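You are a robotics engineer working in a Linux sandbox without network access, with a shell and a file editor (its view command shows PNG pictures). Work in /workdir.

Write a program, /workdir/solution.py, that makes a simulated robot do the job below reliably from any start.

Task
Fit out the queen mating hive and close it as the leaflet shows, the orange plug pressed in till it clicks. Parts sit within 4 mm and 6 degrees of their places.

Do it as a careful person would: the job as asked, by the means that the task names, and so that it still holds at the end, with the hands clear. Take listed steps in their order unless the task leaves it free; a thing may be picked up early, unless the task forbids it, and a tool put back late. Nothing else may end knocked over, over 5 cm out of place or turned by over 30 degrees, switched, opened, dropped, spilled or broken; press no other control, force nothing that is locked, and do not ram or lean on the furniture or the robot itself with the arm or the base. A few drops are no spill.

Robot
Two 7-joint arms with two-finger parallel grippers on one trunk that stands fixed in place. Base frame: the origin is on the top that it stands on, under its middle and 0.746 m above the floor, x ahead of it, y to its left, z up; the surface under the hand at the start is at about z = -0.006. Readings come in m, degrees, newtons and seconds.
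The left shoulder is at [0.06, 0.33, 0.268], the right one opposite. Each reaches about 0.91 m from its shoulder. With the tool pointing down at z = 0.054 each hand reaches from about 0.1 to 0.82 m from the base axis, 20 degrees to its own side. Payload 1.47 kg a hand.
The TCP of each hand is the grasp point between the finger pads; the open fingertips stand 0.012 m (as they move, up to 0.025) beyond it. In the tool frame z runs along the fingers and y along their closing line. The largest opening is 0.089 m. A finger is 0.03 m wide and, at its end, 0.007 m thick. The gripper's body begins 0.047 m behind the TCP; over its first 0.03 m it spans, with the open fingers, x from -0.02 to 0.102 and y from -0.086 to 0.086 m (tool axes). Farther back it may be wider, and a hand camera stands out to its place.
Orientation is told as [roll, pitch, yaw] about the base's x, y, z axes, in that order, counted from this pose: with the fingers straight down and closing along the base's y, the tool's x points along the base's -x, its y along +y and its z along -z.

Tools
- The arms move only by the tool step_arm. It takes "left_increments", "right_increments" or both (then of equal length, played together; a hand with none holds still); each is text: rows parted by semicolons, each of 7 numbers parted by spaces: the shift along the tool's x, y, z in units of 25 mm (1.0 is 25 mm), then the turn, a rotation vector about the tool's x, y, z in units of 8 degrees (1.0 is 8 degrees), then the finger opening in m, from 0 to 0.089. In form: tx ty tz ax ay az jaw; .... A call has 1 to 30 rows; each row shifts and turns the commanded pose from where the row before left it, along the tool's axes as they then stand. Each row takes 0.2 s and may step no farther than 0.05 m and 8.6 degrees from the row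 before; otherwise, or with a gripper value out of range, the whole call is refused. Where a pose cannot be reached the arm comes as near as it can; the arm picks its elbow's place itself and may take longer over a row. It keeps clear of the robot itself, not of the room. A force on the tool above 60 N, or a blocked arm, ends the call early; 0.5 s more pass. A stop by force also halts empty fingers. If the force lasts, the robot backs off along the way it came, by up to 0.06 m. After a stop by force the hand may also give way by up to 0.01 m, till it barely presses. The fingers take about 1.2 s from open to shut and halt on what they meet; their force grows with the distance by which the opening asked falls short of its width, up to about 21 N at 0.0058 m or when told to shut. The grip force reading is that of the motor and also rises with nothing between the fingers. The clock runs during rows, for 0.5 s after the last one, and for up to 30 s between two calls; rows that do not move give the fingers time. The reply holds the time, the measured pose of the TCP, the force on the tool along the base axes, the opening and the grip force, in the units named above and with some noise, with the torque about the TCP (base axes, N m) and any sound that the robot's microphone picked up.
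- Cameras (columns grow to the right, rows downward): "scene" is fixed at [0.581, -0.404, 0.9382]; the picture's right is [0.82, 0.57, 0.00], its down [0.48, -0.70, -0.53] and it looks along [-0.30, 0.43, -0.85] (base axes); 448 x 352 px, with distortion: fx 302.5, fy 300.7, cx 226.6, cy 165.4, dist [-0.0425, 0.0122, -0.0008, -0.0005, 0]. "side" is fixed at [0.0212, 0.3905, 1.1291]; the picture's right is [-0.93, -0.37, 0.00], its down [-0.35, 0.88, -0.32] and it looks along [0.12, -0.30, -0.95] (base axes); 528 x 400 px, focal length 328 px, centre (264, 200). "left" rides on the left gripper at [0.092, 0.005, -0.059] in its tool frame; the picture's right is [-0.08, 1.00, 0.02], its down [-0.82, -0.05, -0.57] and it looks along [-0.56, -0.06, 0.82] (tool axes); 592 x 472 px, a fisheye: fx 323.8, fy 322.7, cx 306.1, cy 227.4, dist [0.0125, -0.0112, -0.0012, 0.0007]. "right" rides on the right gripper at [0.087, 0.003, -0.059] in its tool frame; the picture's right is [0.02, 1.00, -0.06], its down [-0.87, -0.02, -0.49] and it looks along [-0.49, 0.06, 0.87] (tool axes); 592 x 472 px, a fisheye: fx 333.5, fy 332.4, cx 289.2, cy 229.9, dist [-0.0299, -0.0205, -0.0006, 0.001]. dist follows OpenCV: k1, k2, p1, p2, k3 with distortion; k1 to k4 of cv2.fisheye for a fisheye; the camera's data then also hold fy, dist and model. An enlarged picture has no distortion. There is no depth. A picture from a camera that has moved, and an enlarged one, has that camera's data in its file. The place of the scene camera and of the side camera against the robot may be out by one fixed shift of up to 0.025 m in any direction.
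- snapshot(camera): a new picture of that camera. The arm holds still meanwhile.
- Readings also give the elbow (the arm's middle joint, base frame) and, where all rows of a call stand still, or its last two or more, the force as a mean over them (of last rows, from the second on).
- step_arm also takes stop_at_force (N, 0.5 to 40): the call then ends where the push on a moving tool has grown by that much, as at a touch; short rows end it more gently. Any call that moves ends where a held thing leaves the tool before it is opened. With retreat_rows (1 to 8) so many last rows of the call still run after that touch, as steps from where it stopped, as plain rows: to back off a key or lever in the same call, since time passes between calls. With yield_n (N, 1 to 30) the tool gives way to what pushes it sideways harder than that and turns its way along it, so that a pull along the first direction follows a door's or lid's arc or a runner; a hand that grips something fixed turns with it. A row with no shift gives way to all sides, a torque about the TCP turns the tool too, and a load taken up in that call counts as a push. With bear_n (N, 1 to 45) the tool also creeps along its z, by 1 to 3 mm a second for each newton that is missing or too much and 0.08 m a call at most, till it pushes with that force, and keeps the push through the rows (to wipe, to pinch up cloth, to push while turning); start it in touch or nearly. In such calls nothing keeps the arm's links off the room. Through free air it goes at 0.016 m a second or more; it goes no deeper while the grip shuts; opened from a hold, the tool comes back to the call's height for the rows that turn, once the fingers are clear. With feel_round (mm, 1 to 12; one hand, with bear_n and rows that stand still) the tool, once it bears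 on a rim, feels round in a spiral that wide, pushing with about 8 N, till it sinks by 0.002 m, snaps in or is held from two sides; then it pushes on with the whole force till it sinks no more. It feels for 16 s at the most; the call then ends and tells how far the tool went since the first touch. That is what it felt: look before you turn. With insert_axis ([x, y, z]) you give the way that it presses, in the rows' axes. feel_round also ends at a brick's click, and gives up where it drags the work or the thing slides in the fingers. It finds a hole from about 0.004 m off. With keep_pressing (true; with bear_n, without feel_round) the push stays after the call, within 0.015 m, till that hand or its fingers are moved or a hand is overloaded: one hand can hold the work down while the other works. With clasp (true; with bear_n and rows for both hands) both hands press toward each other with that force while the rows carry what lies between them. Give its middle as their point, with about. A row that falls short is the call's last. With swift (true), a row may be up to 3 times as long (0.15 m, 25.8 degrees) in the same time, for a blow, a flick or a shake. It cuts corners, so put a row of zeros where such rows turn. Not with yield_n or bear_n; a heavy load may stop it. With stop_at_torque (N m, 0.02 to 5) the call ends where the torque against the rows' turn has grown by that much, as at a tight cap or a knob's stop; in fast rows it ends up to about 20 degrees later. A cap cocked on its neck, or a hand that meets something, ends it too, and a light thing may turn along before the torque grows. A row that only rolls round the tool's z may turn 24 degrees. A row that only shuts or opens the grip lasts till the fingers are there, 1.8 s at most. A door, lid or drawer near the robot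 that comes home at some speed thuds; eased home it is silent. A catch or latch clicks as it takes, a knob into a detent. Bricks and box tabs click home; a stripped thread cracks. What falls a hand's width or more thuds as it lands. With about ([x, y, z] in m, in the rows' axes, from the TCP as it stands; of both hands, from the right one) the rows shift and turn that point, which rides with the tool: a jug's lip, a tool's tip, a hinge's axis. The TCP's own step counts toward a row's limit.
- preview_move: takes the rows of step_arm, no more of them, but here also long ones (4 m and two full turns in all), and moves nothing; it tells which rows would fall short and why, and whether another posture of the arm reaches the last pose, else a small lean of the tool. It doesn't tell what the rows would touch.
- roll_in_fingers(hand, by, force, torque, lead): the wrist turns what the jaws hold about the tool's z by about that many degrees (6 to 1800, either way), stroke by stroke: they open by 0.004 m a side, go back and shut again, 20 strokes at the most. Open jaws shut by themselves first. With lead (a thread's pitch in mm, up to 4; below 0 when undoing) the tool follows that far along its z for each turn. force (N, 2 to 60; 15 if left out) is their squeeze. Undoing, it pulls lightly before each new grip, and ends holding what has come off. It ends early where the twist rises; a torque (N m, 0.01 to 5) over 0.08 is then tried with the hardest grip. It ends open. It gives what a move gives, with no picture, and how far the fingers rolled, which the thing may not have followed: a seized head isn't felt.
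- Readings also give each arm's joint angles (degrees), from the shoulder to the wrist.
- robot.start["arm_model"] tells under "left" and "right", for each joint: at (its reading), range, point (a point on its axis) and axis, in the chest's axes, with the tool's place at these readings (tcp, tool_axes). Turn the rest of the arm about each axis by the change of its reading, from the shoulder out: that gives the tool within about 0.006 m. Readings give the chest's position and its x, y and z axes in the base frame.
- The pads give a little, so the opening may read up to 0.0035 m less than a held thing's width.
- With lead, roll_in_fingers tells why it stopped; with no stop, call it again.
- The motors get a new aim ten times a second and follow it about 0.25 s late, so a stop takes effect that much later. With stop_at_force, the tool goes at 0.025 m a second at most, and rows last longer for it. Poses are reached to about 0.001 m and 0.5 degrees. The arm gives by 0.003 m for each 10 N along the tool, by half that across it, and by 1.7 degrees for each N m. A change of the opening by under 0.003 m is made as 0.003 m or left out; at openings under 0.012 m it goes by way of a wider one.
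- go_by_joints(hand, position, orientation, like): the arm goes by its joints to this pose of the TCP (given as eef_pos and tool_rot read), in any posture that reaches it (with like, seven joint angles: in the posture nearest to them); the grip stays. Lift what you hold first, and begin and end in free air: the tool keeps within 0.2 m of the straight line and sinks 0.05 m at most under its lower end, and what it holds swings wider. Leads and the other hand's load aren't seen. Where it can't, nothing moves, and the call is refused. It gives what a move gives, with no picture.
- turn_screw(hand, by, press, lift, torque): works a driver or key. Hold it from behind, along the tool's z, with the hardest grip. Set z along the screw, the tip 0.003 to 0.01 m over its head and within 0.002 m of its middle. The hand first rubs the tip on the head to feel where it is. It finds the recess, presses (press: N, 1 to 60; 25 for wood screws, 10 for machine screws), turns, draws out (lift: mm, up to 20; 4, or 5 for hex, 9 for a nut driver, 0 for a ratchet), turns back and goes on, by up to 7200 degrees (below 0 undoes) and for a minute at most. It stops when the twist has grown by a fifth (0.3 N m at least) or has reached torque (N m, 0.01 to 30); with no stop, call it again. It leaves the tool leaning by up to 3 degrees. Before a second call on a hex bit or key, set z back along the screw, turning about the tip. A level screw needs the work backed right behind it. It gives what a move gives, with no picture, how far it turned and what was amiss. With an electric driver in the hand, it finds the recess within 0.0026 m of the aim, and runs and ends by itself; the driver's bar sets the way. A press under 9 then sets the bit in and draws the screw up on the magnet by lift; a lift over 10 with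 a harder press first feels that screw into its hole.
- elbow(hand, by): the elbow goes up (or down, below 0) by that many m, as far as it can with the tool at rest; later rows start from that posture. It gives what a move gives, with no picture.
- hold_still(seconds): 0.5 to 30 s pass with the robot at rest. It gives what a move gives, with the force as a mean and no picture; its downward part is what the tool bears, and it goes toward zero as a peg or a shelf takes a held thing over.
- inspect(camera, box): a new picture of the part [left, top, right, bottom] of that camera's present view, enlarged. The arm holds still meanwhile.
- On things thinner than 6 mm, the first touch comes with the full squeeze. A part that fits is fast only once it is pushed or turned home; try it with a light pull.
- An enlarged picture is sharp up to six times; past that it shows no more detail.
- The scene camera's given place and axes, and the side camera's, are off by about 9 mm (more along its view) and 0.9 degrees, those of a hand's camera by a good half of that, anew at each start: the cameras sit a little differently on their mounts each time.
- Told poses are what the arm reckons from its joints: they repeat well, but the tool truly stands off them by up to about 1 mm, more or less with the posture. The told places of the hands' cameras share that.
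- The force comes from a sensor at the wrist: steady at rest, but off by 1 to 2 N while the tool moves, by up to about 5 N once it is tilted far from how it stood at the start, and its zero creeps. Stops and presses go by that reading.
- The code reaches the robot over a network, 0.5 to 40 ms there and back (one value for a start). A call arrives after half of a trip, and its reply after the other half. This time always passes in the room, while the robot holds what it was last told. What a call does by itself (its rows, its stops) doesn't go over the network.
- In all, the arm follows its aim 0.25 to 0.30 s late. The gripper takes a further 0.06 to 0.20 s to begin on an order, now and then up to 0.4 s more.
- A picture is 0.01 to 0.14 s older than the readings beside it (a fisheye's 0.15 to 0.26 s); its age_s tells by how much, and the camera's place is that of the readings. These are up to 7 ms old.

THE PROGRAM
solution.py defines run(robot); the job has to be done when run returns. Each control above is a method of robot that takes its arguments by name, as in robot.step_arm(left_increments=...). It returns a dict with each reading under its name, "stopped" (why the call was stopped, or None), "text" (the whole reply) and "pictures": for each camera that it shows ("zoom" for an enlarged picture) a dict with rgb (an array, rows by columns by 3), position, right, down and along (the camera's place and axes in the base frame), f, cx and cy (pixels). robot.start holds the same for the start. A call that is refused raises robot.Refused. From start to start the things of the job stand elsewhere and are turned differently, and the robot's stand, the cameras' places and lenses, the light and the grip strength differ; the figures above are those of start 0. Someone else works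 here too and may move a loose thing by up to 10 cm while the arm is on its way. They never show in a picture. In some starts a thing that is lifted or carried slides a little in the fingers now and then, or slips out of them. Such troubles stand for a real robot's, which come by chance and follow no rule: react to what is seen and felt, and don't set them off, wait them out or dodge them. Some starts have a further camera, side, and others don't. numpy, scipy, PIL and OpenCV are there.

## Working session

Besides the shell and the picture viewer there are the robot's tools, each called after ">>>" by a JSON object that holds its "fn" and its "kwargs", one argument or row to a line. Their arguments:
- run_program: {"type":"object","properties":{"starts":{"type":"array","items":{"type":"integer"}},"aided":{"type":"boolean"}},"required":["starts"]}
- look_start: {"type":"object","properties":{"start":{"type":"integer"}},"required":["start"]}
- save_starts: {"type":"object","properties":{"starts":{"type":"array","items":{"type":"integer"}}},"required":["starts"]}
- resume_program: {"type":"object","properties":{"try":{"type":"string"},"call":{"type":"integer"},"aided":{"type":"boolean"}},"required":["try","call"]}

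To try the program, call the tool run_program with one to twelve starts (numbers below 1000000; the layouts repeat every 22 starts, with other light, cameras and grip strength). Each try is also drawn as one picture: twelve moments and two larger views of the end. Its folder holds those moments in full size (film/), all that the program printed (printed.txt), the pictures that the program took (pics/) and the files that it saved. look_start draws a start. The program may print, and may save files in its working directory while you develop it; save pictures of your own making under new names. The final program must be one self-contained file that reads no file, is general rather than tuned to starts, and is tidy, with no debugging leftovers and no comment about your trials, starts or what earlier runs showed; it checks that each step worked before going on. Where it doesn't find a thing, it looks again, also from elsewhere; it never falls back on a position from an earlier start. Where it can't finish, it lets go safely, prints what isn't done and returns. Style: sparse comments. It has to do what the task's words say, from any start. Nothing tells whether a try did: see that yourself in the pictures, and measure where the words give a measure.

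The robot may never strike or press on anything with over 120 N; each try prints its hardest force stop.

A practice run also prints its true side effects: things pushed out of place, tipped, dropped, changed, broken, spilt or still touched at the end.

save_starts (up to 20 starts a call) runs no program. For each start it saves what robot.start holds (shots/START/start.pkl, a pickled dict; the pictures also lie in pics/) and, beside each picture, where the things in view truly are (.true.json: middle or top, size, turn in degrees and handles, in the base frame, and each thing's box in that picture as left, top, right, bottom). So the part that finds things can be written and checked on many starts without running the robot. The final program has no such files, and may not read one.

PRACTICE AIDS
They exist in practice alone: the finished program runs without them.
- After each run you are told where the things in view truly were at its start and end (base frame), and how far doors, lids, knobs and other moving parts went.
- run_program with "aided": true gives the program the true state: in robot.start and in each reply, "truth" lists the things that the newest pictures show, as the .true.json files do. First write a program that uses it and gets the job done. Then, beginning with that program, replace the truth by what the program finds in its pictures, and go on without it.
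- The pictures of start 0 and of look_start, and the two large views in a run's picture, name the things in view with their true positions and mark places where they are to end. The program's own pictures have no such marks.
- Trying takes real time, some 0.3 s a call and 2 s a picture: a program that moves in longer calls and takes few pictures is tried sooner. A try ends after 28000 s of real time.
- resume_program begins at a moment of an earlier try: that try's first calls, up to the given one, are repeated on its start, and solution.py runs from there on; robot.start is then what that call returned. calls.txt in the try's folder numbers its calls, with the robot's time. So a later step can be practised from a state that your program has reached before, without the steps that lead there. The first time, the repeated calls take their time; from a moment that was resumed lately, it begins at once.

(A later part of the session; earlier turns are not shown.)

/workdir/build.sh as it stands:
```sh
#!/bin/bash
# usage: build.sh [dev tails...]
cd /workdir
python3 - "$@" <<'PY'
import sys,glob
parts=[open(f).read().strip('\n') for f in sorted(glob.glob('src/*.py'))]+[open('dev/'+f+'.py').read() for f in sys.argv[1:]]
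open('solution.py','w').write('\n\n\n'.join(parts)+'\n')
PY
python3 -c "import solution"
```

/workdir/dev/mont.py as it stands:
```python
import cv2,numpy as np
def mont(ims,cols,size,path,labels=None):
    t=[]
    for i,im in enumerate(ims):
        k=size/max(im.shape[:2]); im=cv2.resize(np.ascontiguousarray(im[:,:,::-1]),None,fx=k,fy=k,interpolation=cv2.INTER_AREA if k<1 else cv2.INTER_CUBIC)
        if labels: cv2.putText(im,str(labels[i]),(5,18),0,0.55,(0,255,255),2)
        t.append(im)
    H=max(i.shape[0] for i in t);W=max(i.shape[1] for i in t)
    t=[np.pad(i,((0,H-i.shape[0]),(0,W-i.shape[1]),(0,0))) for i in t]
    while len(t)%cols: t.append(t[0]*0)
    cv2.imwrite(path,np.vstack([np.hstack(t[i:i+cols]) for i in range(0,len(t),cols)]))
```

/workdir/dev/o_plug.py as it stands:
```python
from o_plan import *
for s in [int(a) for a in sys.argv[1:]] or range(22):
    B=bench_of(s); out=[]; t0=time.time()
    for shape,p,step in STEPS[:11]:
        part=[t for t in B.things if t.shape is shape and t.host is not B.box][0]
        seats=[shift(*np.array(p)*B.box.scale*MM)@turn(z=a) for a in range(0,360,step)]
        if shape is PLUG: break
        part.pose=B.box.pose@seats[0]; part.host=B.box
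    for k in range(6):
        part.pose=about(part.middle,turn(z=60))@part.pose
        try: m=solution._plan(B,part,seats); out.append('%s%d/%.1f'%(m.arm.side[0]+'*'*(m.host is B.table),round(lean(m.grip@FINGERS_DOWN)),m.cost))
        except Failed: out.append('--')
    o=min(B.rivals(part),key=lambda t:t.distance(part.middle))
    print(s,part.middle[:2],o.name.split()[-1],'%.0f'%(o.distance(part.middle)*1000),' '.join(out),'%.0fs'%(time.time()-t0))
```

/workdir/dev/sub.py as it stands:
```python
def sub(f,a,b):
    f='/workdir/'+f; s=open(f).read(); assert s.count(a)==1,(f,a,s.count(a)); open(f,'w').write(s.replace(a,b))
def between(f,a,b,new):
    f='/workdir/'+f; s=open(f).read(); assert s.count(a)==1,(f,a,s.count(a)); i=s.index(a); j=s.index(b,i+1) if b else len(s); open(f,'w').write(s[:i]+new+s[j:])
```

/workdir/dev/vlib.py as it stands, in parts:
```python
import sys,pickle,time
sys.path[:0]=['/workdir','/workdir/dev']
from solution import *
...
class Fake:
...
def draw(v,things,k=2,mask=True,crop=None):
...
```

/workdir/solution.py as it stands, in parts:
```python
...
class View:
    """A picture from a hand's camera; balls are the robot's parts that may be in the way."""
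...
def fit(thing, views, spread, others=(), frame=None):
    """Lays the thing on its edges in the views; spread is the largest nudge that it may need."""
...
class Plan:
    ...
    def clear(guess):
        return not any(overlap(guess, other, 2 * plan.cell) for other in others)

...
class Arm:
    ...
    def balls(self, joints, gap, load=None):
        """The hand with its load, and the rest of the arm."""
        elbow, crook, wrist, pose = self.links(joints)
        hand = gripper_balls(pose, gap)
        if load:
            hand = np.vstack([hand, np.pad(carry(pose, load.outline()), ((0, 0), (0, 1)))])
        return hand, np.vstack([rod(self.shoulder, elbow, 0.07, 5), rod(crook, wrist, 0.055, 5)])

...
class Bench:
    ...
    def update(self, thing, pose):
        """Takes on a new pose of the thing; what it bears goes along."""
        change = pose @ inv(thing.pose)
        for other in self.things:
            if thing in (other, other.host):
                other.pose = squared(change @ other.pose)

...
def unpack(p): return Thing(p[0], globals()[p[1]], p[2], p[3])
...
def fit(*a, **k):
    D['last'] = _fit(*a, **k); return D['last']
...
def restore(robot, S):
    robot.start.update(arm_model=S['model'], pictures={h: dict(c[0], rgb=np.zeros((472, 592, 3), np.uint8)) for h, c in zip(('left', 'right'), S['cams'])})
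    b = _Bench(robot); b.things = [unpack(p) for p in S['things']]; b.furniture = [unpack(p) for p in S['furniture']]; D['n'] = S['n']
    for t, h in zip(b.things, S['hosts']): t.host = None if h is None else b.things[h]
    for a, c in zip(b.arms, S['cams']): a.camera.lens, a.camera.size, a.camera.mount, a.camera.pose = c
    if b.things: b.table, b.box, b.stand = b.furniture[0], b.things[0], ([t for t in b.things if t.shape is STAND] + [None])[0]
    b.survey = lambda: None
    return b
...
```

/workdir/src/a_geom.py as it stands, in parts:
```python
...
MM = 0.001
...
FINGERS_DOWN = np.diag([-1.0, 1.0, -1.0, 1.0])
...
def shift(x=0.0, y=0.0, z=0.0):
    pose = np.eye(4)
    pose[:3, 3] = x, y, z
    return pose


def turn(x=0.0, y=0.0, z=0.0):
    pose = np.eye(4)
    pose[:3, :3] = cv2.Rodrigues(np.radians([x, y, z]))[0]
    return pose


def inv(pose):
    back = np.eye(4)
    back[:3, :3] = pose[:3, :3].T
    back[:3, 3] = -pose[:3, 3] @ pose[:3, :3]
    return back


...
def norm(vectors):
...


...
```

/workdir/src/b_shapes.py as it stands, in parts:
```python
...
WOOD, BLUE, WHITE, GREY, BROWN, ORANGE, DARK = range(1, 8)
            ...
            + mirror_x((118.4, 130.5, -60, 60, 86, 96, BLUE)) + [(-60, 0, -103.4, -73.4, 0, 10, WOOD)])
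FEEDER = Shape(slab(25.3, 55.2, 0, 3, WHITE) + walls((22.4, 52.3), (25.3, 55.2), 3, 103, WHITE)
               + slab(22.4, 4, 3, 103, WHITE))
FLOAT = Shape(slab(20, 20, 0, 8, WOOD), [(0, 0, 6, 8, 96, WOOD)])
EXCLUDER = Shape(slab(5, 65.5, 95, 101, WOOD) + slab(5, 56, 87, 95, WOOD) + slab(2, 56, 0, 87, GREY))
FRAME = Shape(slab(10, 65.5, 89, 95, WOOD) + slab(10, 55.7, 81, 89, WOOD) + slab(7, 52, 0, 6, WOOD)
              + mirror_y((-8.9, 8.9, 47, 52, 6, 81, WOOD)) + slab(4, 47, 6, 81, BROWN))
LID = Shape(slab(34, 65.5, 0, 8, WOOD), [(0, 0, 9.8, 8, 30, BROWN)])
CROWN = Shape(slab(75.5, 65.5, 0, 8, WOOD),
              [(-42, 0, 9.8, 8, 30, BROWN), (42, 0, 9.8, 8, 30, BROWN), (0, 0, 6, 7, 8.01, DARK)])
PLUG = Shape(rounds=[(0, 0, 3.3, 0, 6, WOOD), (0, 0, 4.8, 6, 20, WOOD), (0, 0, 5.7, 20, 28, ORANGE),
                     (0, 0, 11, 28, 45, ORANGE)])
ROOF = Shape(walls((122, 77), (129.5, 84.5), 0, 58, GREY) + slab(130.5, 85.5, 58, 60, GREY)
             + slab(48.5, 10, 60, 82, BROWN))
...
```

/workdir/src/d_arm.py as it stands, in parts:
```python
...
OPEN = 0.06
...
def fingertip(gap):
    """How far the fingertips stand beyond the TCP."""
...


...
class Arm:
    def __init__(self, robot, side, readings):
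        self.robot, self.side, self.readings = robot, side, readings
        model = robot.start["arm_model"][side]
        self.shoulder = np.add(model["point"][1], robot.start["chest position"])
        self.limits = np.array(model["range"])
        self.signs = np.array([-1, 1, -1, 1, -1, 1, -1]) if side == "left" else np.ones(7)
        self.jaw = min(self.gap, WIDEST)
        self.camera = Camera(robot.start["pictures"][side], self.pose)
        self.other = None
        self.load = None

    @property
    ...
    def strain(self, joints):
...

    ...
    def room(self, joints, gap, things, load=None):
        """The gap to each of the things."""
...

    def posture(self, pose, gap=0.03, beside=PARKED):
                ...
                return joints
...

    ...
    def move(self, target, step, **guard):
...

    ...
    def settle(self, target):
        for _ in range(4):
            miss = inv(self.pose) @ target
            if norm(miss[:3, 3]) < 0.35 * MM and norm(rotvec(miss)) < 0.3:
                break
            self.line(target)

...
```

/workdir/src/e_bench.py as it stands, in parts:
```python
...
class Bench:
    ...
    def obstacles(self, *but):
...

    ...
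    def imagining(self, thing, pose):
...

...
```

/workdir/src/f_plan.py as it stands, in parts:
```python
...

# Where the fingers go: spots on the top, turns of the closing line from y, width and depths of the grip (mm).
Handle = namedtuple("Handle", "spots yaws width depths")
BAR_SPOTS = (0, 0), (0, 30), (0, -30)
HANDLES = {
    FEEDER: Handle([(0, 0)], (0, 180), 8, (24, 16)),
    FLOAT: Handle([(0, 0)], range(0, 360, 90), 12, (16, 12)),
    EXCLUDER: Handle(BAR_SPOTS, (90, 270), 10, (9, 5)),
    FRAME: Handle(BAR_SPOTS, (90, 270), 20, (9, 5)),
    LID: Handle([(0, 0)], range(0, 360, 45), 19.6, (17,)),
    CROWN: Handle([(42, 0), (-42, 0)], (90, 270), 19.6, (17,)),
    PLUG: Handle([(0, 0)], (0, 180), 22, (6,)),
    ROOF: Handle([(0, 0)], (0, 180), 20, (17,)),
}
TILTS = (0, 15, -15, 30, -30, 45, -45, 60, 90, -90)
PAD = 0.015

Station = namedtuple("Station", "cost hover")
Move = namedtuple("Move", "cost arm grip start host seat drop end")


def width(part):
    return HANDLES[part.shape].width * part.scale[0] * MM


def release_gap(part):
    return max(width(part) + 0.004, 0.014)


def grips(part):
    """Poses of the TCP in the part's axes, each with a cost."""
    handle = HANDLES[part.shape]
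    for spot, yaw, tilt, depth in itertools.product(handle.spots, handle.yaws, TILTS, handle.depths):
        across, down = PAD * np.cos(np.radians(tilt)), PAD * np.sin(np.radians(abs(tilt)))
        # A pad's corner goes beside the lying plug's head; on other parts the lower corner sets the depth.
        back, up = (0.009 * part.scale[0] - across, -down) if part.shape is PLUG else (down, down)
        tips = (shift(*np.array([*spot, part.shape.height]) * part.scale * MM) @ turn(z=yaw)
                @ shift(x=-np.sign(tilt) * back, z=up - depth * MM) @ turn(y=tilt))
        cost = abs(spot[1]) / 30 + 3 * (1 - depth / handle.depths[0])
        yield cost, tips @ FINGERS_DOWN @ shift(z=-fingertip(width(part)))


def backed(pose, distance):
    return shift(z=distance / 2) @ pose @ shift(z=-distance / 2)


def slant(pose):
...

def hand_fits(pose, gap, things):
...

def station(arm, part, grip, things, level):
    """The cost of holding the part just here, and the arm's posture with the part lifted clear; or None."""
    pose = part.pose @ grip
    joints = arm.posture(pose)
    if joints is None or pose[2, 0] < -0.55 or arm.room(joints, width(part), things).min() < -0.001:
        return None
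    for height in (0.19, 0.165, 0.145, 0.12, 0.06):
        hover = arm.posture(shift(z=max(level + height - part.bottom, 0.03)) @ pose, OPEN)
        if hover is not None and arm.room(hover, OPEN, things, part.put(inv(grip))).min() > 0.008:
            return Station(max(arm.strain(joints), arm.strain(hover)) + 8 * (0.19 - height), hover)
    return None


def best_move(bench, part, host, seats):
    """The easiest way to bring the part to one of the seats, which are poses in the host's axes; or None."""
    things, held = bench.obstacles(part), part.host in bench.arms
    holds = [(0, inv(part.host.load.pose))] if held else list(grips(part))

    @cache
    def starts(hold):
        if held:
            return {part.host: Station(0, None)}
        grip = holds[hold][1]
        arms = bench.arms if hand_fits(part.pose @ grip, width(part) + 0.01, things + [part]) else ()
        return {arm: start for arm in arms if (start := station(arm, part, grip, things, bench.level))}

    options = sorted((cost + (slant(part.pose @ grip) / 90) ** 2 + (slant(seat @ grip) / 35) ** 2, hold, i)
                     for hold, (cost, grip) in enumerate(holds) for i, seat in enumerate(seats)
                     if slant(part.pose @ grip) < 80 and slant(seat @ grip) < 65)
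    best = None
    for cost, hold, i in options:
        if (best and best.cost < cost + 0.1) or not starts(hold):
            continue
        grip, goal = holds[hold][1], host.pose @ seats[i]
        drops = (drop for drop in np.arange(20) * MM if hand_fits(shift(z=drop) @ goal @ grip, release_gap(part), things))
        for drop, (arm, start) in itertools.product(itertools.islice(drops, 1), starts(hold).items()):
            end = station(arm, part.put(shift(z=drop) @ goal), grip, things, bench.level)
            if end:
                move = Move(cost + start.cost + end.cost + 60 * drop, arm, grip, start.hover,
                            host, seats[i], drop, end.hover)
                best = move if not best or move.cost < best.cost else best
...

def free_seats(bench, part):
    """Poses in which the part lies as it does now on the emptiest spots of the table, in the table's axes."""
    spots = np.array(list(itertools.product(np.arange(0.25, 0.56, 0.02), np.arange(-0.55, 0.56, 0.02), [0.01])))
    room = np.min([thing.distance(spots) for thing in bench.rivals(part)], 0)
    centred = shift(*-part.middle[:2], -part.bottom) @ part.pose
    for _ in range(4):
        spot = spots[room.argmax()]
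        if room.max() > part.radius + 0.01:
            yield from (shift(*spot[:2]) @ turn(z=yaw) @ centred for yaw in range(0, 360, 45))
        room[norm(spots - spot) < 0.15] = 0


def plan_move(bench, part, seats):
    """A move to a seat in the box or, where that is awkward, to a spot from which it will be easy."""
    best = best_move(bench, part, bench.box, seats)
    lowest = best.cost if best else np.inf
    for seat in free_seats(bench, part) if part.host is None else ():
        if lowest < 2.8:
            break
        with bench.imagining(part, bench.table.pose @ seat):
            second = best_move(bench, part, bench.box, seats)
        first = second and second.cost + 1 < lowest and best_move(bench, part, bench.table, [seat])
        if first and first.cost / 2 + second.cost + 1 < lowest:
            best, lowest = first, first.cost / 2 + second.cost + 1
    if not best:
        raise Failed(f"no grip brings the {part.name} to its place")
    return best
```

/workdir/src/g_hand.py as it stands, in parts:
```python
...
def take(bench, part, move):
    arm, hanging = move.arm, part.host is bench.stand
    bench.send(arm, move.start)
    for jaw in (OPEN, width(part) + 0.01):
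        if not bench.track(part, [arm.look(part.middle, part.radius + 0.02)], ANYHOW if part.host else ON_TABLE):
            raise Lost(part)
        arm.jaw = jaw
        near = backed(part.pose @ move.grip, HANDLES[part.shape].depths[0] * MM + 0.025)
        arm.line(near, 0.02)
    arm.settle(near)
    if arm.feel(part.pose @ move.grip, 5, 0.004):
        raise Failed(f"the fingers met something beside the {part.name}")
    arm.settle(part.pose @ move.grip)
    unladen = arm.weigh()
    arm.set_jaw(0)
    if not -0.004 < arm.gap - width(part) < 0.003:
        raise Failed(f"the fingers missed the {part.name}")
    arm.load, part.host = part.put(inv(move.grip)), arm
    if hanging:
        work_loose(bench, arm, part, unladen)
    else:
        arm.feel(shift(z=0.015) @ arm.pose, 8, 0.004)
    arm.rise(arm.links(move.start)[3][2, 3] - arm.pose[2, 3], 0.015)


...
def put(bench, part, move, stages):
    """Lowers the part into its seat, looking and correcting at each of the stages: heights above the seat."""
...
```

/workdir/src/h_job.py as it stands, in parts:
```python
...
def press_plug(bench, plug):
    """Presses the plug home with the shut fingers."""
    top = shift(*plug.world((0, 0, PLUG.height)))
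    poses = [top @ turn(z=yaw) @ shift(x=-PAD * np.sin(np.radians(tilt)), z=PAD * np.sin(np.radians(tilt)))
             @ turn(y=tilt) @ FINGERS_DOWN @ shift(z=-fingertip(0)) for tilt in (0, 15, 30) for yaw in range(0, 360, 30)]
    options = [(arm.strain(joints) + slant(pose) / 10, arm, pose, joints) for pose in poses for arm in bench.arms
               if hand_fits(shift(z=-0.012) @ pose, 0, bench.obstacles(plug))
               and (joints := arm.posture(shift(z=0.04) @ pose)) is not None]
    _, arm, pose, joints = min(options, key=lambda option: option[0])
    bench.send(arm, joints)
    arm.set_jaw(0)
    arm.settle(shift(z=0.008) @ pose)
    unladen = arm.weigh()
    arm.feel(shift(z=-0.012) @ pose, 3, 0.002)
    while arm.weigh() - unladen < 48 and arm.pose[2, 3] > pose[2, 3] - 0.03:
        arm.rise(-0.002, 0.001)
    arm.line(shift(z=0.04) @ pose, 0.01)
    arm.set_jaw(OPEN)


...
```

```bash
cd /workdir && python3 - <<'EOF'
import sys; sys.path.insert(0,'/workdir/dev')
from sub import *
f='src/f_plan.py'
between(f,'# Where the fingers go','def backed(','''Handle = namedtuple("Handle", "spots yaws width depths")
Grip = namedtuple("Grip", "cost pose width")
Station = namedtuple("Station", "cost hover")
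Move = namedtuple("Move", "cost arm grip start host seat drop end")

# Where the fingers go, in mm: onto a spot from its +z, closing along its y once that is turned by one of the yaws.
HANDLES = {
    FEEDER: [Handle([shift(z=103)], (0, 180), 8, (24, 16))],
    FLOAT: [Handle([shift(z=96)], range(0, 360, 90), 12, (16, 12))],
    EXCLUDER: [Handle([shift(0, y, 101) for y in (0, 30, -30)], (90, 270), 10, (9, 5))],
    FRAME: [Handle([shift(0, y, 95) for y in (0, 30, -30)], (90, 270), 20, (9, 5))],
    LID: [Handle([shift(z=30)], range(0, 360, 45), 19.6, (17,))],
    CROWN: [Handle([shift(x, 0, 30) for x in (42, -42)], (90, 270), 19.6, (17,))],
    PLUG: [Handle([turn(z=roll) @ shift(-11, 0, 44) @ turn(y=-90) for roll in (0, 20, -20)], (0, 180), 22, (20, 13)),
           Handle([shift(z=45)], range(0, 360, 90), 22, (14,))],
    ROOF: [Handle([shift(z=82)], (0, 180), 20, (17,))],
}
TILTS = (0, 15, -15, 30, -30, 45, 60)
PAD = 0.015


def tilted(tilt, gap):
    """The TCP of a hand that leans round its closing line, with the pads' lower corner near the origin."""
    corner = PAD * np.sin(np.radians(tilt))
    return shift(x=-corner, z=abs(corner)) @ turn(y=tilt) @ FINGERS_DOWN @ shift(z=-fingertip(gap))


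def grips(part):
    """Poses of the TCP in the part's axes."""
    scale = part.scale[0] * MM
    for spots, yaws, width, depths in HANDLES[part.shape]:
        for spot, yaw, tilt, depth in itertools.product(spots, yaws, TILTS, depths):
            pose = shift(*spot[:3, 3] * (scale - 1)) @ spot @ turn(z=yaw) @ shift(z=-depth * scale)
            cost = abs(spot[1, 3]) / 30 + 3 * (1 - depth / depths[0])
            yield Grip(cost, pose @ tilted(tilt, width * scale), width * scale)


def release_gap(grip):
    return max(grip.width + 0.004, 0.014)


''')
between(f,'def station(','def free_seats(','''def station(arm, part, grip, things, level):
    """The cost of holding the part just here, and the arm's posture with the part lifted clear; or None."""
    pose, load = part.pose @ grip.pose, part.put(inv(grip.pose))
    joints = arm.posture(pose)
    if joints is None or pose[2, 0] < -0.55 or arm.room(joints, grip.width, things).min() < -0.001:
        return None
    for height in (0.19, 0.165, 0.145, 0.12, 0.06):
        hover = arm.posture(shift(z=max(level + height - part.bottom, 0.03)) @ pose, OPEN)
        if hover is not None and arm.room(hover, OPEN, things, load).min() > 0.008:
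            return Station(max(arm.strain(joints), arm.strain(hover)) + 8 * (0.19 - height), hover)
    return None


def best_move(bench, part, host, seats):
    """The easiest way to bring the part to one of the seats, which are poses in the host's axes; or None."""
    things, held = bench.obstacles(part), part.host in bench.arms
    choices = [part.host.grip._replace(pose=inv(part.host.load.pose))] if held else list(grips(part))

    @cache
    def starts(choice):
        if held:
            return {part.host: Station(0, None)}
        grip = choices[choice]
        arms = bench.arms if hand_fits(part.pose @ grip.pose, grip.width + 0.01, things + [part]) else ()
        return {arm: start for arm in arms if (start := station(arm, part, grip, things, bench.level))}

    options = sorted((grip.cost + (slant(part.pose @ grip.pose) / 90) ** 2 + (slant(seat @ grip.pose) / 35) ** 2, i, j)
                     for i, grip in enumerate(choices) for j, seat in enumerate(seats)
                     if slant(part.pose @ grip.pose) < 70 and slant(seat @ grip.pose) < 65)
    best = None
    for cost, i, j in options:
        if (best and best.cost < cost + 0.1) or not starts(i):
            continue
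        grip, goal = choices[i], host.pose @ seats[j]
        drops = (drop for drop in np.arange(20) * MM
                 if hand_fits(shift(z=drop) @ goal @ grip.pose, release_gap(grip), things))
        for drop, (arm, start) in itertools.product(itertools.islice(drops, 1), starts(i).items()):
            if end := station(arm, part.put(shift(z=drop) @ goal), grip, things, bench.level):
                total = cost + start.cost + end.cost + 60 * drop
                if not best or total < best.cost:
                    best = Move(total, arm, grip, start.hover, host, seats[j], drop, end.hover)
    return best


''')
sub(f,'''    for _ in range(4):
        spot = spots''','''    for _ in range(8):
        spot = spots''')
sub(f,'range(0, 360, 45))\n        room[norm(spots - spot) < 0.15]','range(0, 360, 60))\n        room[norm(spots - spot) < 0.12]')
f='src/g_hand.py'
s=open(f).read().replace('move.grip)','move.grip.pose)').replace('@ move.grip,','@ move.grip.pose,').replace('width(part)','move.grip.width').replace('release_gap(part)','release_gap(move.grip)').replace('HANDLES[part.shape].depths[0] * MM + 0.025','0.04')
s=s.replace('arm.load, part.host = part.put(inv(move.grip.pose)), arm','arm.load, arm.grip, part.host = part.put(inv(move.grip.pose)), move.grip, arm')
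open(f,'w').write(s)
sub('src/d_arm.py','''        self.other = None
        self.load = None
''','''        self.other = self.load = self.grip = None
''')
between('src/h_job.py','    poses = [top @','    options = [','''    poses = [top @ turn(z=yaw) @ tilted(tilt, 0) for tilt in (0, 15, 30) for yaw in range(0, 360, 30)]
''')
for f in ('dev/t_rec.py','dev/o_plan.py','dev/o_plug.py'):
    s=open(f).read().replace('m.grip','m.grip.pose'); open(f,'w').write(s)
EOF
./build.sh t_common t_rec && timeout 500 python3 dev/o_plug.py 1 3 4 5 11 12 13 20
```

```text
1 [ 0.54 -0.09] box 73 l*105/0.5 l*105/0.5 r30/1.6 l*105/0.5 l*75/0.4 r*90/1.7 22s
3 [ 0.12 -0.22] block 142 l*90/0.2 r30/2.6 r30/2.5 r30/2.7 l*105/0.3 l*105/0.6 8s
4 [0.46 0.02] box 66 l30/2.0 r*105/1.3 r*105/1.3 r*90/0.0 r*75/0.3 r*105/0.3 43s
5 [0.38 0.26] roof 45 r*90/0.0 r*75/0.3 r*90/1.6 r*90/0.0 r*105/1.3 l30/1.9 39s
11 [0.2  0.48] block 121 l30/2.6 l30/1.7 l30/2.6 l*105/0.6 l*105/0.9 l30/1.6 40s
12 [0.47 0.17] box 37 l*120/2.5 l*120/1.2 l*120/2.6 r*90/0.1 l*75/0.5 l*75/0.5 86s
13 [0.34 0.27] roof 48 r*90/1.6 -- r*90/0.0 r*105/0.3 r*90/0.1 r*90/0.0 40s
20 [0.54 0.32] leaflet 35 l*75/0.4 l*90/0.1 -- -- l30/3.0 l*105/0.4 110s
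```

```bash
cd /workdir && python3 - <<'EOF'
import sys; sys.path.insert(0,'/workdir/dev')
from sub import *
between('src/f_plan.py','    lowest = best.cost if','    if not best:\n        raise','''    awkward = not best or best.cost > 2.8
    for seat in free_seats(bench, part) if awkward and part.host is None else ():
        with bench.imagining(part, bench.table.pose @ seat):
            second = best_move(bench, part, bench.box, seats, min(3, best.cost - 1) if best else 3)
        if second and (first := best_move(bench, part, bench.table, [seat])):
            return first
''')
sub('src/f_plan.py','def best_move(bench, part, host, seats):','def best_move(bench, part, host, seats, limit=np.inf):')
sub('src/f_plan.py','if (best and best.cost < cost + 0.1) or not starts(i):','if cost + 0.1 > limit or not starts(i):')
sub('src/f_plan.py','''                if not best or total < best.cost:
                    best = Move(total, arm, grip, start.hover, host, seats[j], drop, end.hover)''','''                if total < limit:
                    best, limit = Move(total, arm, grip, start.hover, host, seats[j], drop, end.hover), total''')
EOF
./build.sh t_common t_rec
```

```text
(no output)
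```

>>> {"fn": "run_program", "kwargs": {
  "starts": [4],
  "aided": true
}}

```text
start 4: the program ran to its end; ended at 444 s after 299 calls; force stops 0; side effects: none; picture: runs/018_start4/film.png
truly, at the start (base frame, m): blue hive box middle [0.312, 0.045, 0.055], turned -92.0 degrees; comb frame middle [0.393, -0.205, 0.053], turned 85.0 degrees; comb frame middle [0.389, -0.255, 0.053], turned -80.0 degrees; comb frame middle [0.385, -0.305, 0.053], turned 85.0 degrees; comb frame middle [0.381, -0.356, 0.053], turned -84.0 degrees; wire queen excluder middle [0.397, -0.158, 0.051], turned -95.0 degrees; white syrup feeder middle [0.182, -0.45, 0.045], turned -2.0 degrees; cork float middle [0.291, -0.474, 0.041], turned -83.0 degrees; cork float middle [0.152, -0.106, 0.041], turned 87.0 degrees; crown board middle [0.249, 0.378, 0.01], turned -12.0 degrees; narrow feeder lid middle [0.13, 0.066, 0.01], turned 29.0 degrees; hive roof middle [0.466, 0.37, 0.035], turned -92.0 degrees; orange queen cell plug middle [0.463, 0.021, 0.003], turned 161.0 degrees; frame stand middle [0.389, -0.254, 0.044], turned -95.0 degrees; plug block middle [0.261, 0.232, 0.012], turned -121.0 degrees; leaflet middle [0.62, -0.1, 0.136], turned -99.0 degrees
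truly, at the end (base frame, m): blue hive box middle [0.312, 0.045, 0.055], turned -92.0 degrees; comb frame middle [0.393, -0.205, 0.053], turned 85.0 degrees; comb frame middle [0.389, -0.255, 0.053], turned -80.0 degrees; comb frame middle [0.385, -0.305, 0.053], turned 85.0 degrees; comb frame middle [0.381, -0.356, 0.053], turned -84.0 degrees; wire queen excluder middle [0.397, -0.158, 0.051], turned -95.0 degrees; white syrup feeder middle [0.325, -0.024, 0.056], turned 88.0 degrees; cork float middle [0.291, -0.474, 0.041], turned -83.0 degrees; cork float middle [0.152, -0.106, 0.041], turned 87.0 degrees; crown board middle [0.249, 0.378, 0.01], turned -12.0 degrees; narrow feeder lid middle [0.13, 0.066, 0.01], turned 29.0 degrees; hive roof middle [0.466, 0.37, 0.035], turned -92.0 degrees; orange queen cell plug middle [0.463, 0.021, 0.003], turned 161.0 degrees; frame stand middle [0.389, -0.254, 0.044], turned -95.0 degrees; leaflet middle [0.62, -0.1, 0.136], turned -99.0 degrees; plug block middle [0.261, 0.232, 0.012], turned -121.0 degrees
feeder: the feeder is not where it was
Stopped: the feeder could not be put in its place. Not done: feeder, float, float, excluder, frame, frame, frame, frame, lid, crown board, plug, roof.
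```

```bash
cd /workdir; cut -c1-160 runs/018_start4/out.txt | head -150
```

```text
 156 #82 STEP 0 feeder
scale 0.9617 level -5.0
   found box 0.00 [0.6 -0.7 -0.4] y-0.3 t0/0
   found roof 0.50 [0.5 0.2 -2.0] y0.1 t0/0
   found stand 0.52 [-0.2 -0.4 -0.3] y0.5 t0/0
   found crown board 0.52 [0.7 -0.7 -1.1] y0.3 t0/0
   found lid 0.49 [-0.1 -1.2 -0.6] y0.1 t0/0
   found feeder 0.52 [0.5 -0.6 -0.5] y0.1 t0/0
   found float 0.43 [0.2 -0.3 0.4] y0.7 t0/0
   found float 0.41 [-0.0 -0.4 0.2] y-0.5 t0/0
   found plug 0.22 [0.9 -0.2 0.9] y32.9 t75/75
   found plug block 0.37 [0.2 -1.3 0.9] y0.1 t0/0
   found frame 0.00 [-0.2 -0.0 0.5] y0.6 t1/0
   found frame 0.00 [-0.3 -0.5 0.8] y0.5 t0/0
   found frame 0.00 [0.0 0.7 0.4] y-0.0 t0/0
   found excluder 0.00 [-0.9 -0.0 -0.4] y0.6 t0/0
   found frame 0.00 [-0.4 -0.6 0.2] y0.4 t0/0
 156 #82 PLAN feeder right to box slant 15/15 drop 0 cost 0.6
 159 #85   track 0 feeder  0.23 d [1.2 0.2 -0.7] [-0.0 -0.0 0.2] err [1.7 -0.4 -1.2] y0.3 t0/0 NOT SEEN
 159 #85 SAY feeder: the feeder is not where it was
 201 #108 PLAN feeder right to box slant 15/15 drop 0 cost 0.6
 204 #111   track 1 feeder  0.30 d [0.8 -0.7 -1.1] [-0.0 -0.0 0.0] err [0.9 -1.1 -3.0] y0.3 t0/0 
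 207 #114   track 2 feeder  0.32 d [1.1 -0.9 -1.3] [-0.0 -0.0 0.1] err [2.0 -2.0 -4.3] y0.4 t0/0 
 227 #132   track 3 feeder held 0.39 d [-3.9 0.1 2.2] [0.3 -2.2 0.3] err [-0.3 -1.5 -5.7] y-0.7 t2/0 
 227 #132   track 4 box  0.45 d [-0.4 0.4 -0.2] [0.0 -0.0 -0.1] err [0.2 -0.2 -0.5] y-0.5 t0/0 
 232 #137   track 5 feeder held 0.42 d [-0.5 0.2 -0.0] [0.3 0.2 0.2] err [-0.2 -1.5 -5.3] y-0.5 t0/2 
 232 #137   track 6 box  0.46 d [-0.1 -0.1 -0.2] [-0.0 -0.0 0.0] err [0.1 -0.3 -0.8] y-0.4 t0/0 
 251 #147   track 7 box  0.58 d [0.3 -0.1 -0.0] [-0.0 -0.0 0.1] err [0.3 -0.5 -0.8] y-0.3 t0/0 
 251 #147   track 8 feeder  0.83 d [0.7 2.8 -6.3] [-0.7 0.0 0.9] err [0.6 -1.3 -5.9] y-0.4 t1/0 
 251 #147 PLAN feeder left to box slant 1/0 drop 0 cost 0.1
 260 #153   track 9 feeder  0.84 d [0.1 -1.2 -0.3] [-0.8 -0.0 0.0] err [0.7 -2.5 -6.1] y-0.4 t2/0 
 264 #156   track 10 feeder  0.79 d [-0.2 1.5 0.5] [0.9 -0.2 0.1] err [0.4 -1.0 -5.6] y-0.3 t1/0 
 282 #173   track 11 feeder held 0.47 d [-1.7 -0.2 0.3] [0.1 -1.0 -0.2] err [0.0 -2.0 -5.5] y-0.1 t1/0 
 282 #173   track 12 box  0.45 d [-0.1 0.0 0.1] [-0.0 -0.0 -0.1] err [0.3 -0.4 -0.7] y-0.4 t0/0 
 287 #178   track 13 feeder held 0.49 d [0.2 0.0 -0.5] [-0.0 -0.1 0.0] err [-0.4 -1.6 -5.6] y0.4 t0/2 
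 287 #178   track 14 box  0.44 d [0.1 -0.0 -0.0] [-0.0 -0.0 0.0] err [0.3 -0.5 -0.8] y-0.4 t0/0 
 306 #189   track 15 box  0.57 d [-0.2 -0.0 0.1] [-0.0 -0.0 0.1] err [0.2 -0.5 -0.7] y-0.3 t0/0 
 306 #189   track 16 feeder  0.81 d [1.4 4.2 -6.1] [-0.7 -0.2 1.0] err [0.1 -1.0 -5.6] y-0.3 t1/0 
 306 #189 PLAN feeder left to box slant 1/0 drop 0 cost 0.1
 308 #192   track 17 feeder  0.84 d [0.2 -1.2 -0.3] [-0.8 0.2 -0.0] err [0.3 -2.2 -5.9] y-0.3 t2/0 
 312 #195   track 18 feeder  0.80 d [-0.0 1.2 0.3] [0.9 -0.2 0.1] err [0.3 -1.0 -5.6] y-0.2 t1/0 
 330 #212   track 19 feeder held 0.46 d [-0.3 0.0 -0.1] [0.0 -0.8 0.0] err [-0.4 -1.0 -5.5] y-0.2 t1/1 
 330 #212   track 20 box  0.46 d [0.4 0.2 0.0] [-0.0 -0.0 -0.1] err [0.5 -0.3 -0.7] y-0.4 t0/0 
 334 #217   track 21 feeder held 0.47 d [-0.3 -0.3 -0.9] [0.1 -0.1 0.0] err [0.1 -1.1 -5.4] y-0.3 t0/2 
 334 #217   track 22 box  0.43 d [-0.3 -0.3 -0.0] [-0.0 -0.0 0.0] err [0.3 -0.6 -0.7] y-0.4 t0/0 
 352 #226   track 23 box  0.57 d [0.1 -0.2 -0.0] [-0.0 -0.0 0.0] err [0.3 -0.7 -0.7] y-0.3 t0/0 
 352 #226   track 24 feeder  0.81 d [0.1 2.0 -6.2] [-0.7 -0.2 1.2] err [-0.1 -1.4 -5.7] y-0.1 t1/0 
 352 #226 PLAN feeder left to box slant 1/0 drop 0 cost 0.1
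 355 #229   track 25 feeder  0.84 d [0.1 -1.0 -0.5] [-0.9 0.2 -0.0] err [0.0 -2.4 -6.2] y-0.1 t2/0 
 358 #232   track 26 feeder  0.79 d [-0.1 1.2 0.6] [0.9 -0.1 0.1] err [-0.1 -1.2 -5.6] y-0.1 t1/0 
 376 #249   track 27 feeder held 0.47 d [-0.3 -0.3 0.1] [0.2 -1.1 -0.1] err [-0.3 -1.7 -6.4] y0.1 t1/0 
 376 #249   track 28 box  0.44 d [0.0 0.5 -0.0] [-0.0 -0.0 -0.1] err [0.4 -0.2 -0.8] y-0.4 t0/0 
 381 #254   track 29 feeder held 0.49 d [0.3 -0.1 0.5] [-0.0 0.1 -0.0] err [-0.1 -0.9 -6.3] y-0.2 t0/1 
 381 #254   track 30 box  0.42 d [-0.1 -0.2 -0.1] [-0.0 -0.0 0.1] err [0.3 -0.4 -0.9] y-0.4 t0/0 
 398 #263   track 31 box  0.57 d [-0.0 -0.1 0.2] [-0.0 -0.0 0.0] err [0.3 -0.5 -0.7] y-0.3 t0/0 
 398 #263   track 32 feeder  0.81 d [1.1 3.5 -6.1] [-0.7 -0.2 2.1] err [-0.1 -0.7 -5.6] y-0.2 t1/0 
 398 #263 PLAN feeder left to box slant 1/0 drop 0 cost 0.1
 400 #266   track 33 feeder  0.84 d [0.2 -1.0 -0.4] [-0.8 0.2 -0.1] err [0.1 -1.7 -6.0] y-0.3 t2/0 
 403 #269   track 34 feeder  0.79 d [-0.1 1.1 0.5] [0.8 -0.2 0.1] err [-0.1 -0.6 -5.5] y-0.1 t1/0 
 422 #286   track 35 feeder held 0.47 d [-0.4 -0.5 -0.3] [0.2 -0.9 -0.0] err [0.4 -1.8 -6.0] y-0.3 t1/1 
 422 #286   track 36 box  0.44 d [0.2 0.2 0.0] [-0.0 -0.0 -0.1] err [0.4 -0.3 -0.7] y-0.4 t0/0 
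 426 #291   track 37 feeder held 0.49 d [0.1 -0.1 -0.3] [0.1 0.0 0.2] err [-0.4 -1.4 -5.6] y-0.5 t0/2 
 426 #291   track 38 box  0.44 d [0.1 -0.2 -0.1] [-0.0 -0.0 0.0] err [0.5 -0.5 -0.8] y-0.3 t0/0 
 444 #299   track 39 box  0.57 d [-0.4 -0.2 0.2] [-0.0 -0.0 0.1] err [0.1 -0.7 -0.6] y-0.3 t0/0 
 444 #299   track 40 feeder  0.82 d [1.4 3.2 -6.1] [-0.7 -0.2 0.9] err [0.0 -1.1 -5.5] y0.6 t1/0 
 444 #299 SAY Stopped: the feeder could not be put in its place. Not done: feeder, float, float, excluder, frame, frame, frame, frame, lid, crown board, plug, r
 444 #299 END
```

```bash
cd /workdir && cat > dev/rlib.py <<'EOF'
from vlib import *
import solution,glob,builtins
print=builtins.print
class Rec:
    def __init__(s,name):
        s.path=glob.glob(f'/workdir/runs/{name}')[0]; R=pickle.load(open(s.path+'/rec.pkl','rb')); s.R=R; s.fits=R['fits']; s.cache={}
        s.B=restore(Fake(dict(R['views'][0]['rd'])),R['state'])
    def view(s,i):
        if i not in s.cache:
            if len(s.cache)>25: s.cache.clear()
            d=s.R['views'][i]; s.B.arms[0].readings.update(d['rd']); a=s.B.arms[d['side']=='right']
            v=View(a.camera,dict(d['lens'],rgb=cv2.imdecode(d['png'],1)),np.vstack([b for a in s.B.arms for b in a.balls(a.joints,a.gap)])); v.truth=d['truth']; v.tool=a.pose; v.id=i; s.cache[i]=v
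        return s.cache[i]
    def case(s,k):
        t,ids,spread,others,frame,held=s.fits[k]
        return unpack(t),[s.view(i) for i in ids],spread,[unpack(o) for o in others],frame
def sheet(ims,cols,size,f='a.jpg'):
    ims=[cv2.resize(im,(size,size*im.shape[0]//im.shape[1]),interpolation=cv2.INTER_AREA) for im in ims]; h=max(i.shape[0] for i in ims)
    ims=[np.pad(i,((0,h-i.shape[0]),(0,0),(0,0))) for i in ims]; ims+=[0*ims[0]]*(-len(ims)%cols)
    cv2.imwrite('/workdir/view/'+f,np.vstack([np.hstack(ims[i:i+cols]) for i in range(0,len(ims),cols)])[...,::-1])
EOF
cat > dev/r1.py <<'EOF'
from rlib import *
# usage: r1.py run cols size fit-ids...
r=Rec(sys.argv[1]); ims=[]
for k in sys.argv[4:]:
    c=r.case(int(k.rstrip('r'))); f=fit(*c); ims.append(draw(c[1][0],[] if k[-1]=='r' else [f],2,mask=k[-1]!='r'))
sheet(ims,int(sys.argv[2]),int(sys.argv[3]))
EOF
python3 dev/r1.py 018_start4 2 640 0r 2r 5 8r
```

```text
(no output)
```

View /workdir/view/a.jpg

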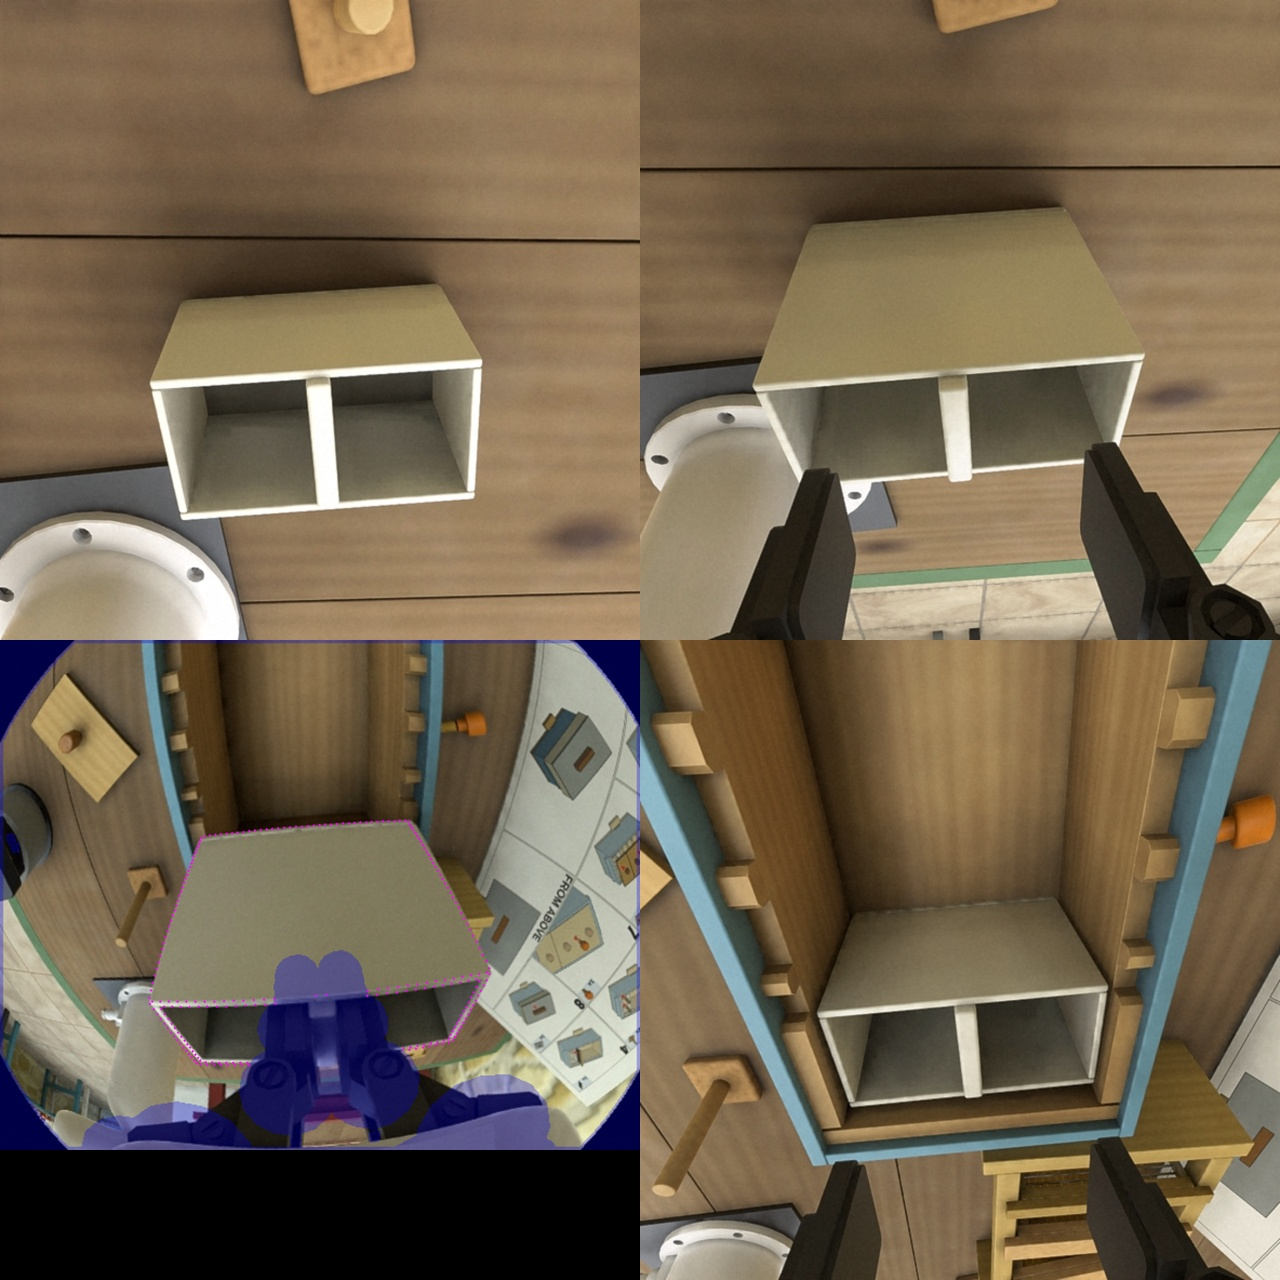

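```bash
cd /workdir && python3 - <<'EOF'
import sys; sys.path.insert(0,'/workdir/dev')
from sub import *
sub('src/b_shapes.py','(25.3, 55.2), 3, 103, WHITE)','(25.3, 55.2), 3, 97, WHITE)')
EOF
cat > dev/t_len.py <<'EOF'
SEEN = 0.15
def in_seat(bench, part, seats):
    return any(norm(part.put(bench.box.pose @ s).middle - part.middle) < 0.008 for s in seats)
EOF
./build.sh t_common t_rec t_len; awk '$2~/#(11[4-9]|12[0-9]|13[0-9]|14[0-7])$/' runs/018_start4/moves.txt | cut -c1-130
```

```text
 207 #114 r inspect [190.5 -451.1 135.9] [0.1 0.1 0.0] gap 60.0 Tz 0.00 1.36 times; it has an f, cx and cy of its own
 208 #115 r step_arm [191.2 -452.4 134.4] [0.1 0.0 0.0] gap 17.6 Tz 0.01 right joints allow a turn about the tool's z of: [220.0, 
 209 #116 r step_arm [192.1 -451.8 134.1] [-0.1 -0.1 0.2] gap 17.6 Tz 0.01 right joints allow a turn about the tool's z of: [230.0
 210 #117 r step_arm [191.5 -452.2 134.2] [0.0 -0.1 0.2] gap 17.6 Tz 0.00 right joints allow a turn about the tool's z of: [230.0,
 210 #118 r step_arm [191.9 -452.7 134.2] [0.1 0.2 0.1] gap 17.6 Tz 0.01 right joints allow a turn about the tool's z of: [230.0, 
 211 #119 r step_arm [191.8 -452.6 134.1] [0.0 0.1 0.1] gap 17.6 Tz 0.01 right joints allow a turn about the tool's z of: [220.0, 
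 214 #120 r step_arm [186.5 -451.9 95.2] [0.1 -0.1 0.2] gap 18.0 Tz 0.00 right joints allow a turn about the tool's z of: [230.0, 
 214 #121 r step_arm [186.3 -451.8 95.1] [0.0 0.0 0.1] gap 18.0 Tz 0.01 right joints allow a turn about the tool's z of: [220.0, -
 215 #122 r step_arm [186.7 -452.4 94.5] [0.0 0.2 0.2] gap 17.6 Tz 0.00 right joints allow a turn about the tool's z of: [230.0, -
 216 #123 r step_arm [186.7 -452.2 94.5] [-0.1 0.3 0.1] gap 17.6 Tz 0.01 right joints allow a turn about the tool's z of: [230.0, 
 217 #124 r step_arm [186.4 -452.0 94.8] [0.0 0.2 0.2] gap 18.0 Tz 0.01 right joints allow a turn about the tool's z of: [220.0, -
 218 #125 r hold_still [186.6 -452.2 95.0] [0.1 0.1 0.2] gap 18.0 Tz 0.00 
 219 #126 r step_arm [186.5 -452.1 94.9] [0.0 0.4 0.2] gap 7.6 Tz -0.01 right joints allow a turn about the tool's z of: [220.0, -
 220 #127 r step_arm [186.3 -451.3 110.3] [0.2 0.1 -1.8] gap 7.6 Tz 0.02 right joints allow a turn about the tool's z of: [260.0, 
 223 #128 r step_arm [185.0 -450.6 288.8] [0.1 0.2 -1.8] gap 7.6 Tz 0.01 right joints allow a turn about the tool's z of: [320.0, 
 225 #129 r go_by_joints [342.1 -311.4 313.3] [0.0 -0.1 -2.0] gap 7.6 Tz 0.01 
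 226 #130 r go_by_joints [324.0 -24.9 288.7] [0.0 -0.2 -1.8] gap 7.6 Tz 0.02 
 227 #131 r hold_still [324.6 -26.0 288.9] [0.0 -0.1 -1.7] gap 7.6 Tz 0.02 
 227 #132 r snapshot [324.6 -26.0 288.9] [0.0 -0.1 -1.7] gap 7.6 Tz 0.00 taken
 228 #133 r step_arm [323.3 -23.7 288.5] [-0.2 -0.1 -1.5] gap 7.6 Tz 0.03 right joints allow a turn about the tool's z of: [210.0,
 230 #134 r step_arm [324.6 -24.9 247.8] [0.0 0.0 -1.7] gap 7.6 Tz 0.02 right joints allow a turn about the tool's z of: [200.0, -
 231 #135 r step_arm [324.0 -24.3 227.3] [0.1 -0.1 -1.6] gap 7.6 Tz 0.01 right joints allow a turn about the tool's z of: [200.0, 
 232 #136 r hold_still [324.0 -24.3 227.7] [0.1 -0.1 -1.6] gap 7.6 Tz 0.01 
 232 #137 r snapshot [324.0 -24.3 227.7] [0.1 -0.1 -1.6] gap 7.6 Tz 0.00 taken
 233 #138 r step_arm [323.0 -23.4 227.8] [0.2 0.1 -1.6] gap 7.6 Tz 0.02 right joints allow a turn about the tool's z of: [200.0, -
 234 #139 r step_arm [323.9 -23.8 228.1] [0.0 0.1 -1.5] gap 7.6 Tz 0.02 right joints allow a turn about the tool's z of: [200.0, -
 235 #140 r step_arm [323.8 -23.7 227.9] [0.0 0.1 -1.6] gap 7.6 Tz 0.02 right joints allow a turn about the tool's z of: [200.0, -
 241 #141 r step_arm [324.2 -23.1 153.3] [-0.1 0.1 -1.4] gap 7.6 Tz 0.01 right joints allow a turn about the tool's z of: [200.0, 
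 245 #142 r step_arm [324.7 -21.8 111.3] [-0.2 0.4 -1.6] gap 7.6 Tz 0.03 right joints allow a turn about the tool's z of: [200.0, 
 246 #143 r step_arm [324.3 -21.6 110.9] [-0.2 0.1 0.1] gap 14.0 Tz 0.02 right joints allow a turn about the tool's z of: [200.0, 
 248 #144 r step_arm [324.5 -21.8 146.8] [0.1 0.0 0.1] gap 14.0 Tz 0.02 right joints allow a turn about the tool's z of: [200.0, -
 250 #145 r step_arm [324.3 -17.2 185.8] [0.2 0.1 0.0] gap 59.6 Tz 0.01 right joints allow a turn about the tool's z of: [200.0, -
 251 #146 r hold_still [324.2 -17.2 185.7] [0.1 0.1 0.1] gap 59.6 Tz 0.00 
 251 #147 r inspect [324.2 -17.2 185.7] [0.1 0.1 0.1] gap 59.6 Tz 0.00 1.25 times; it has an f, cx and cy of its own
```

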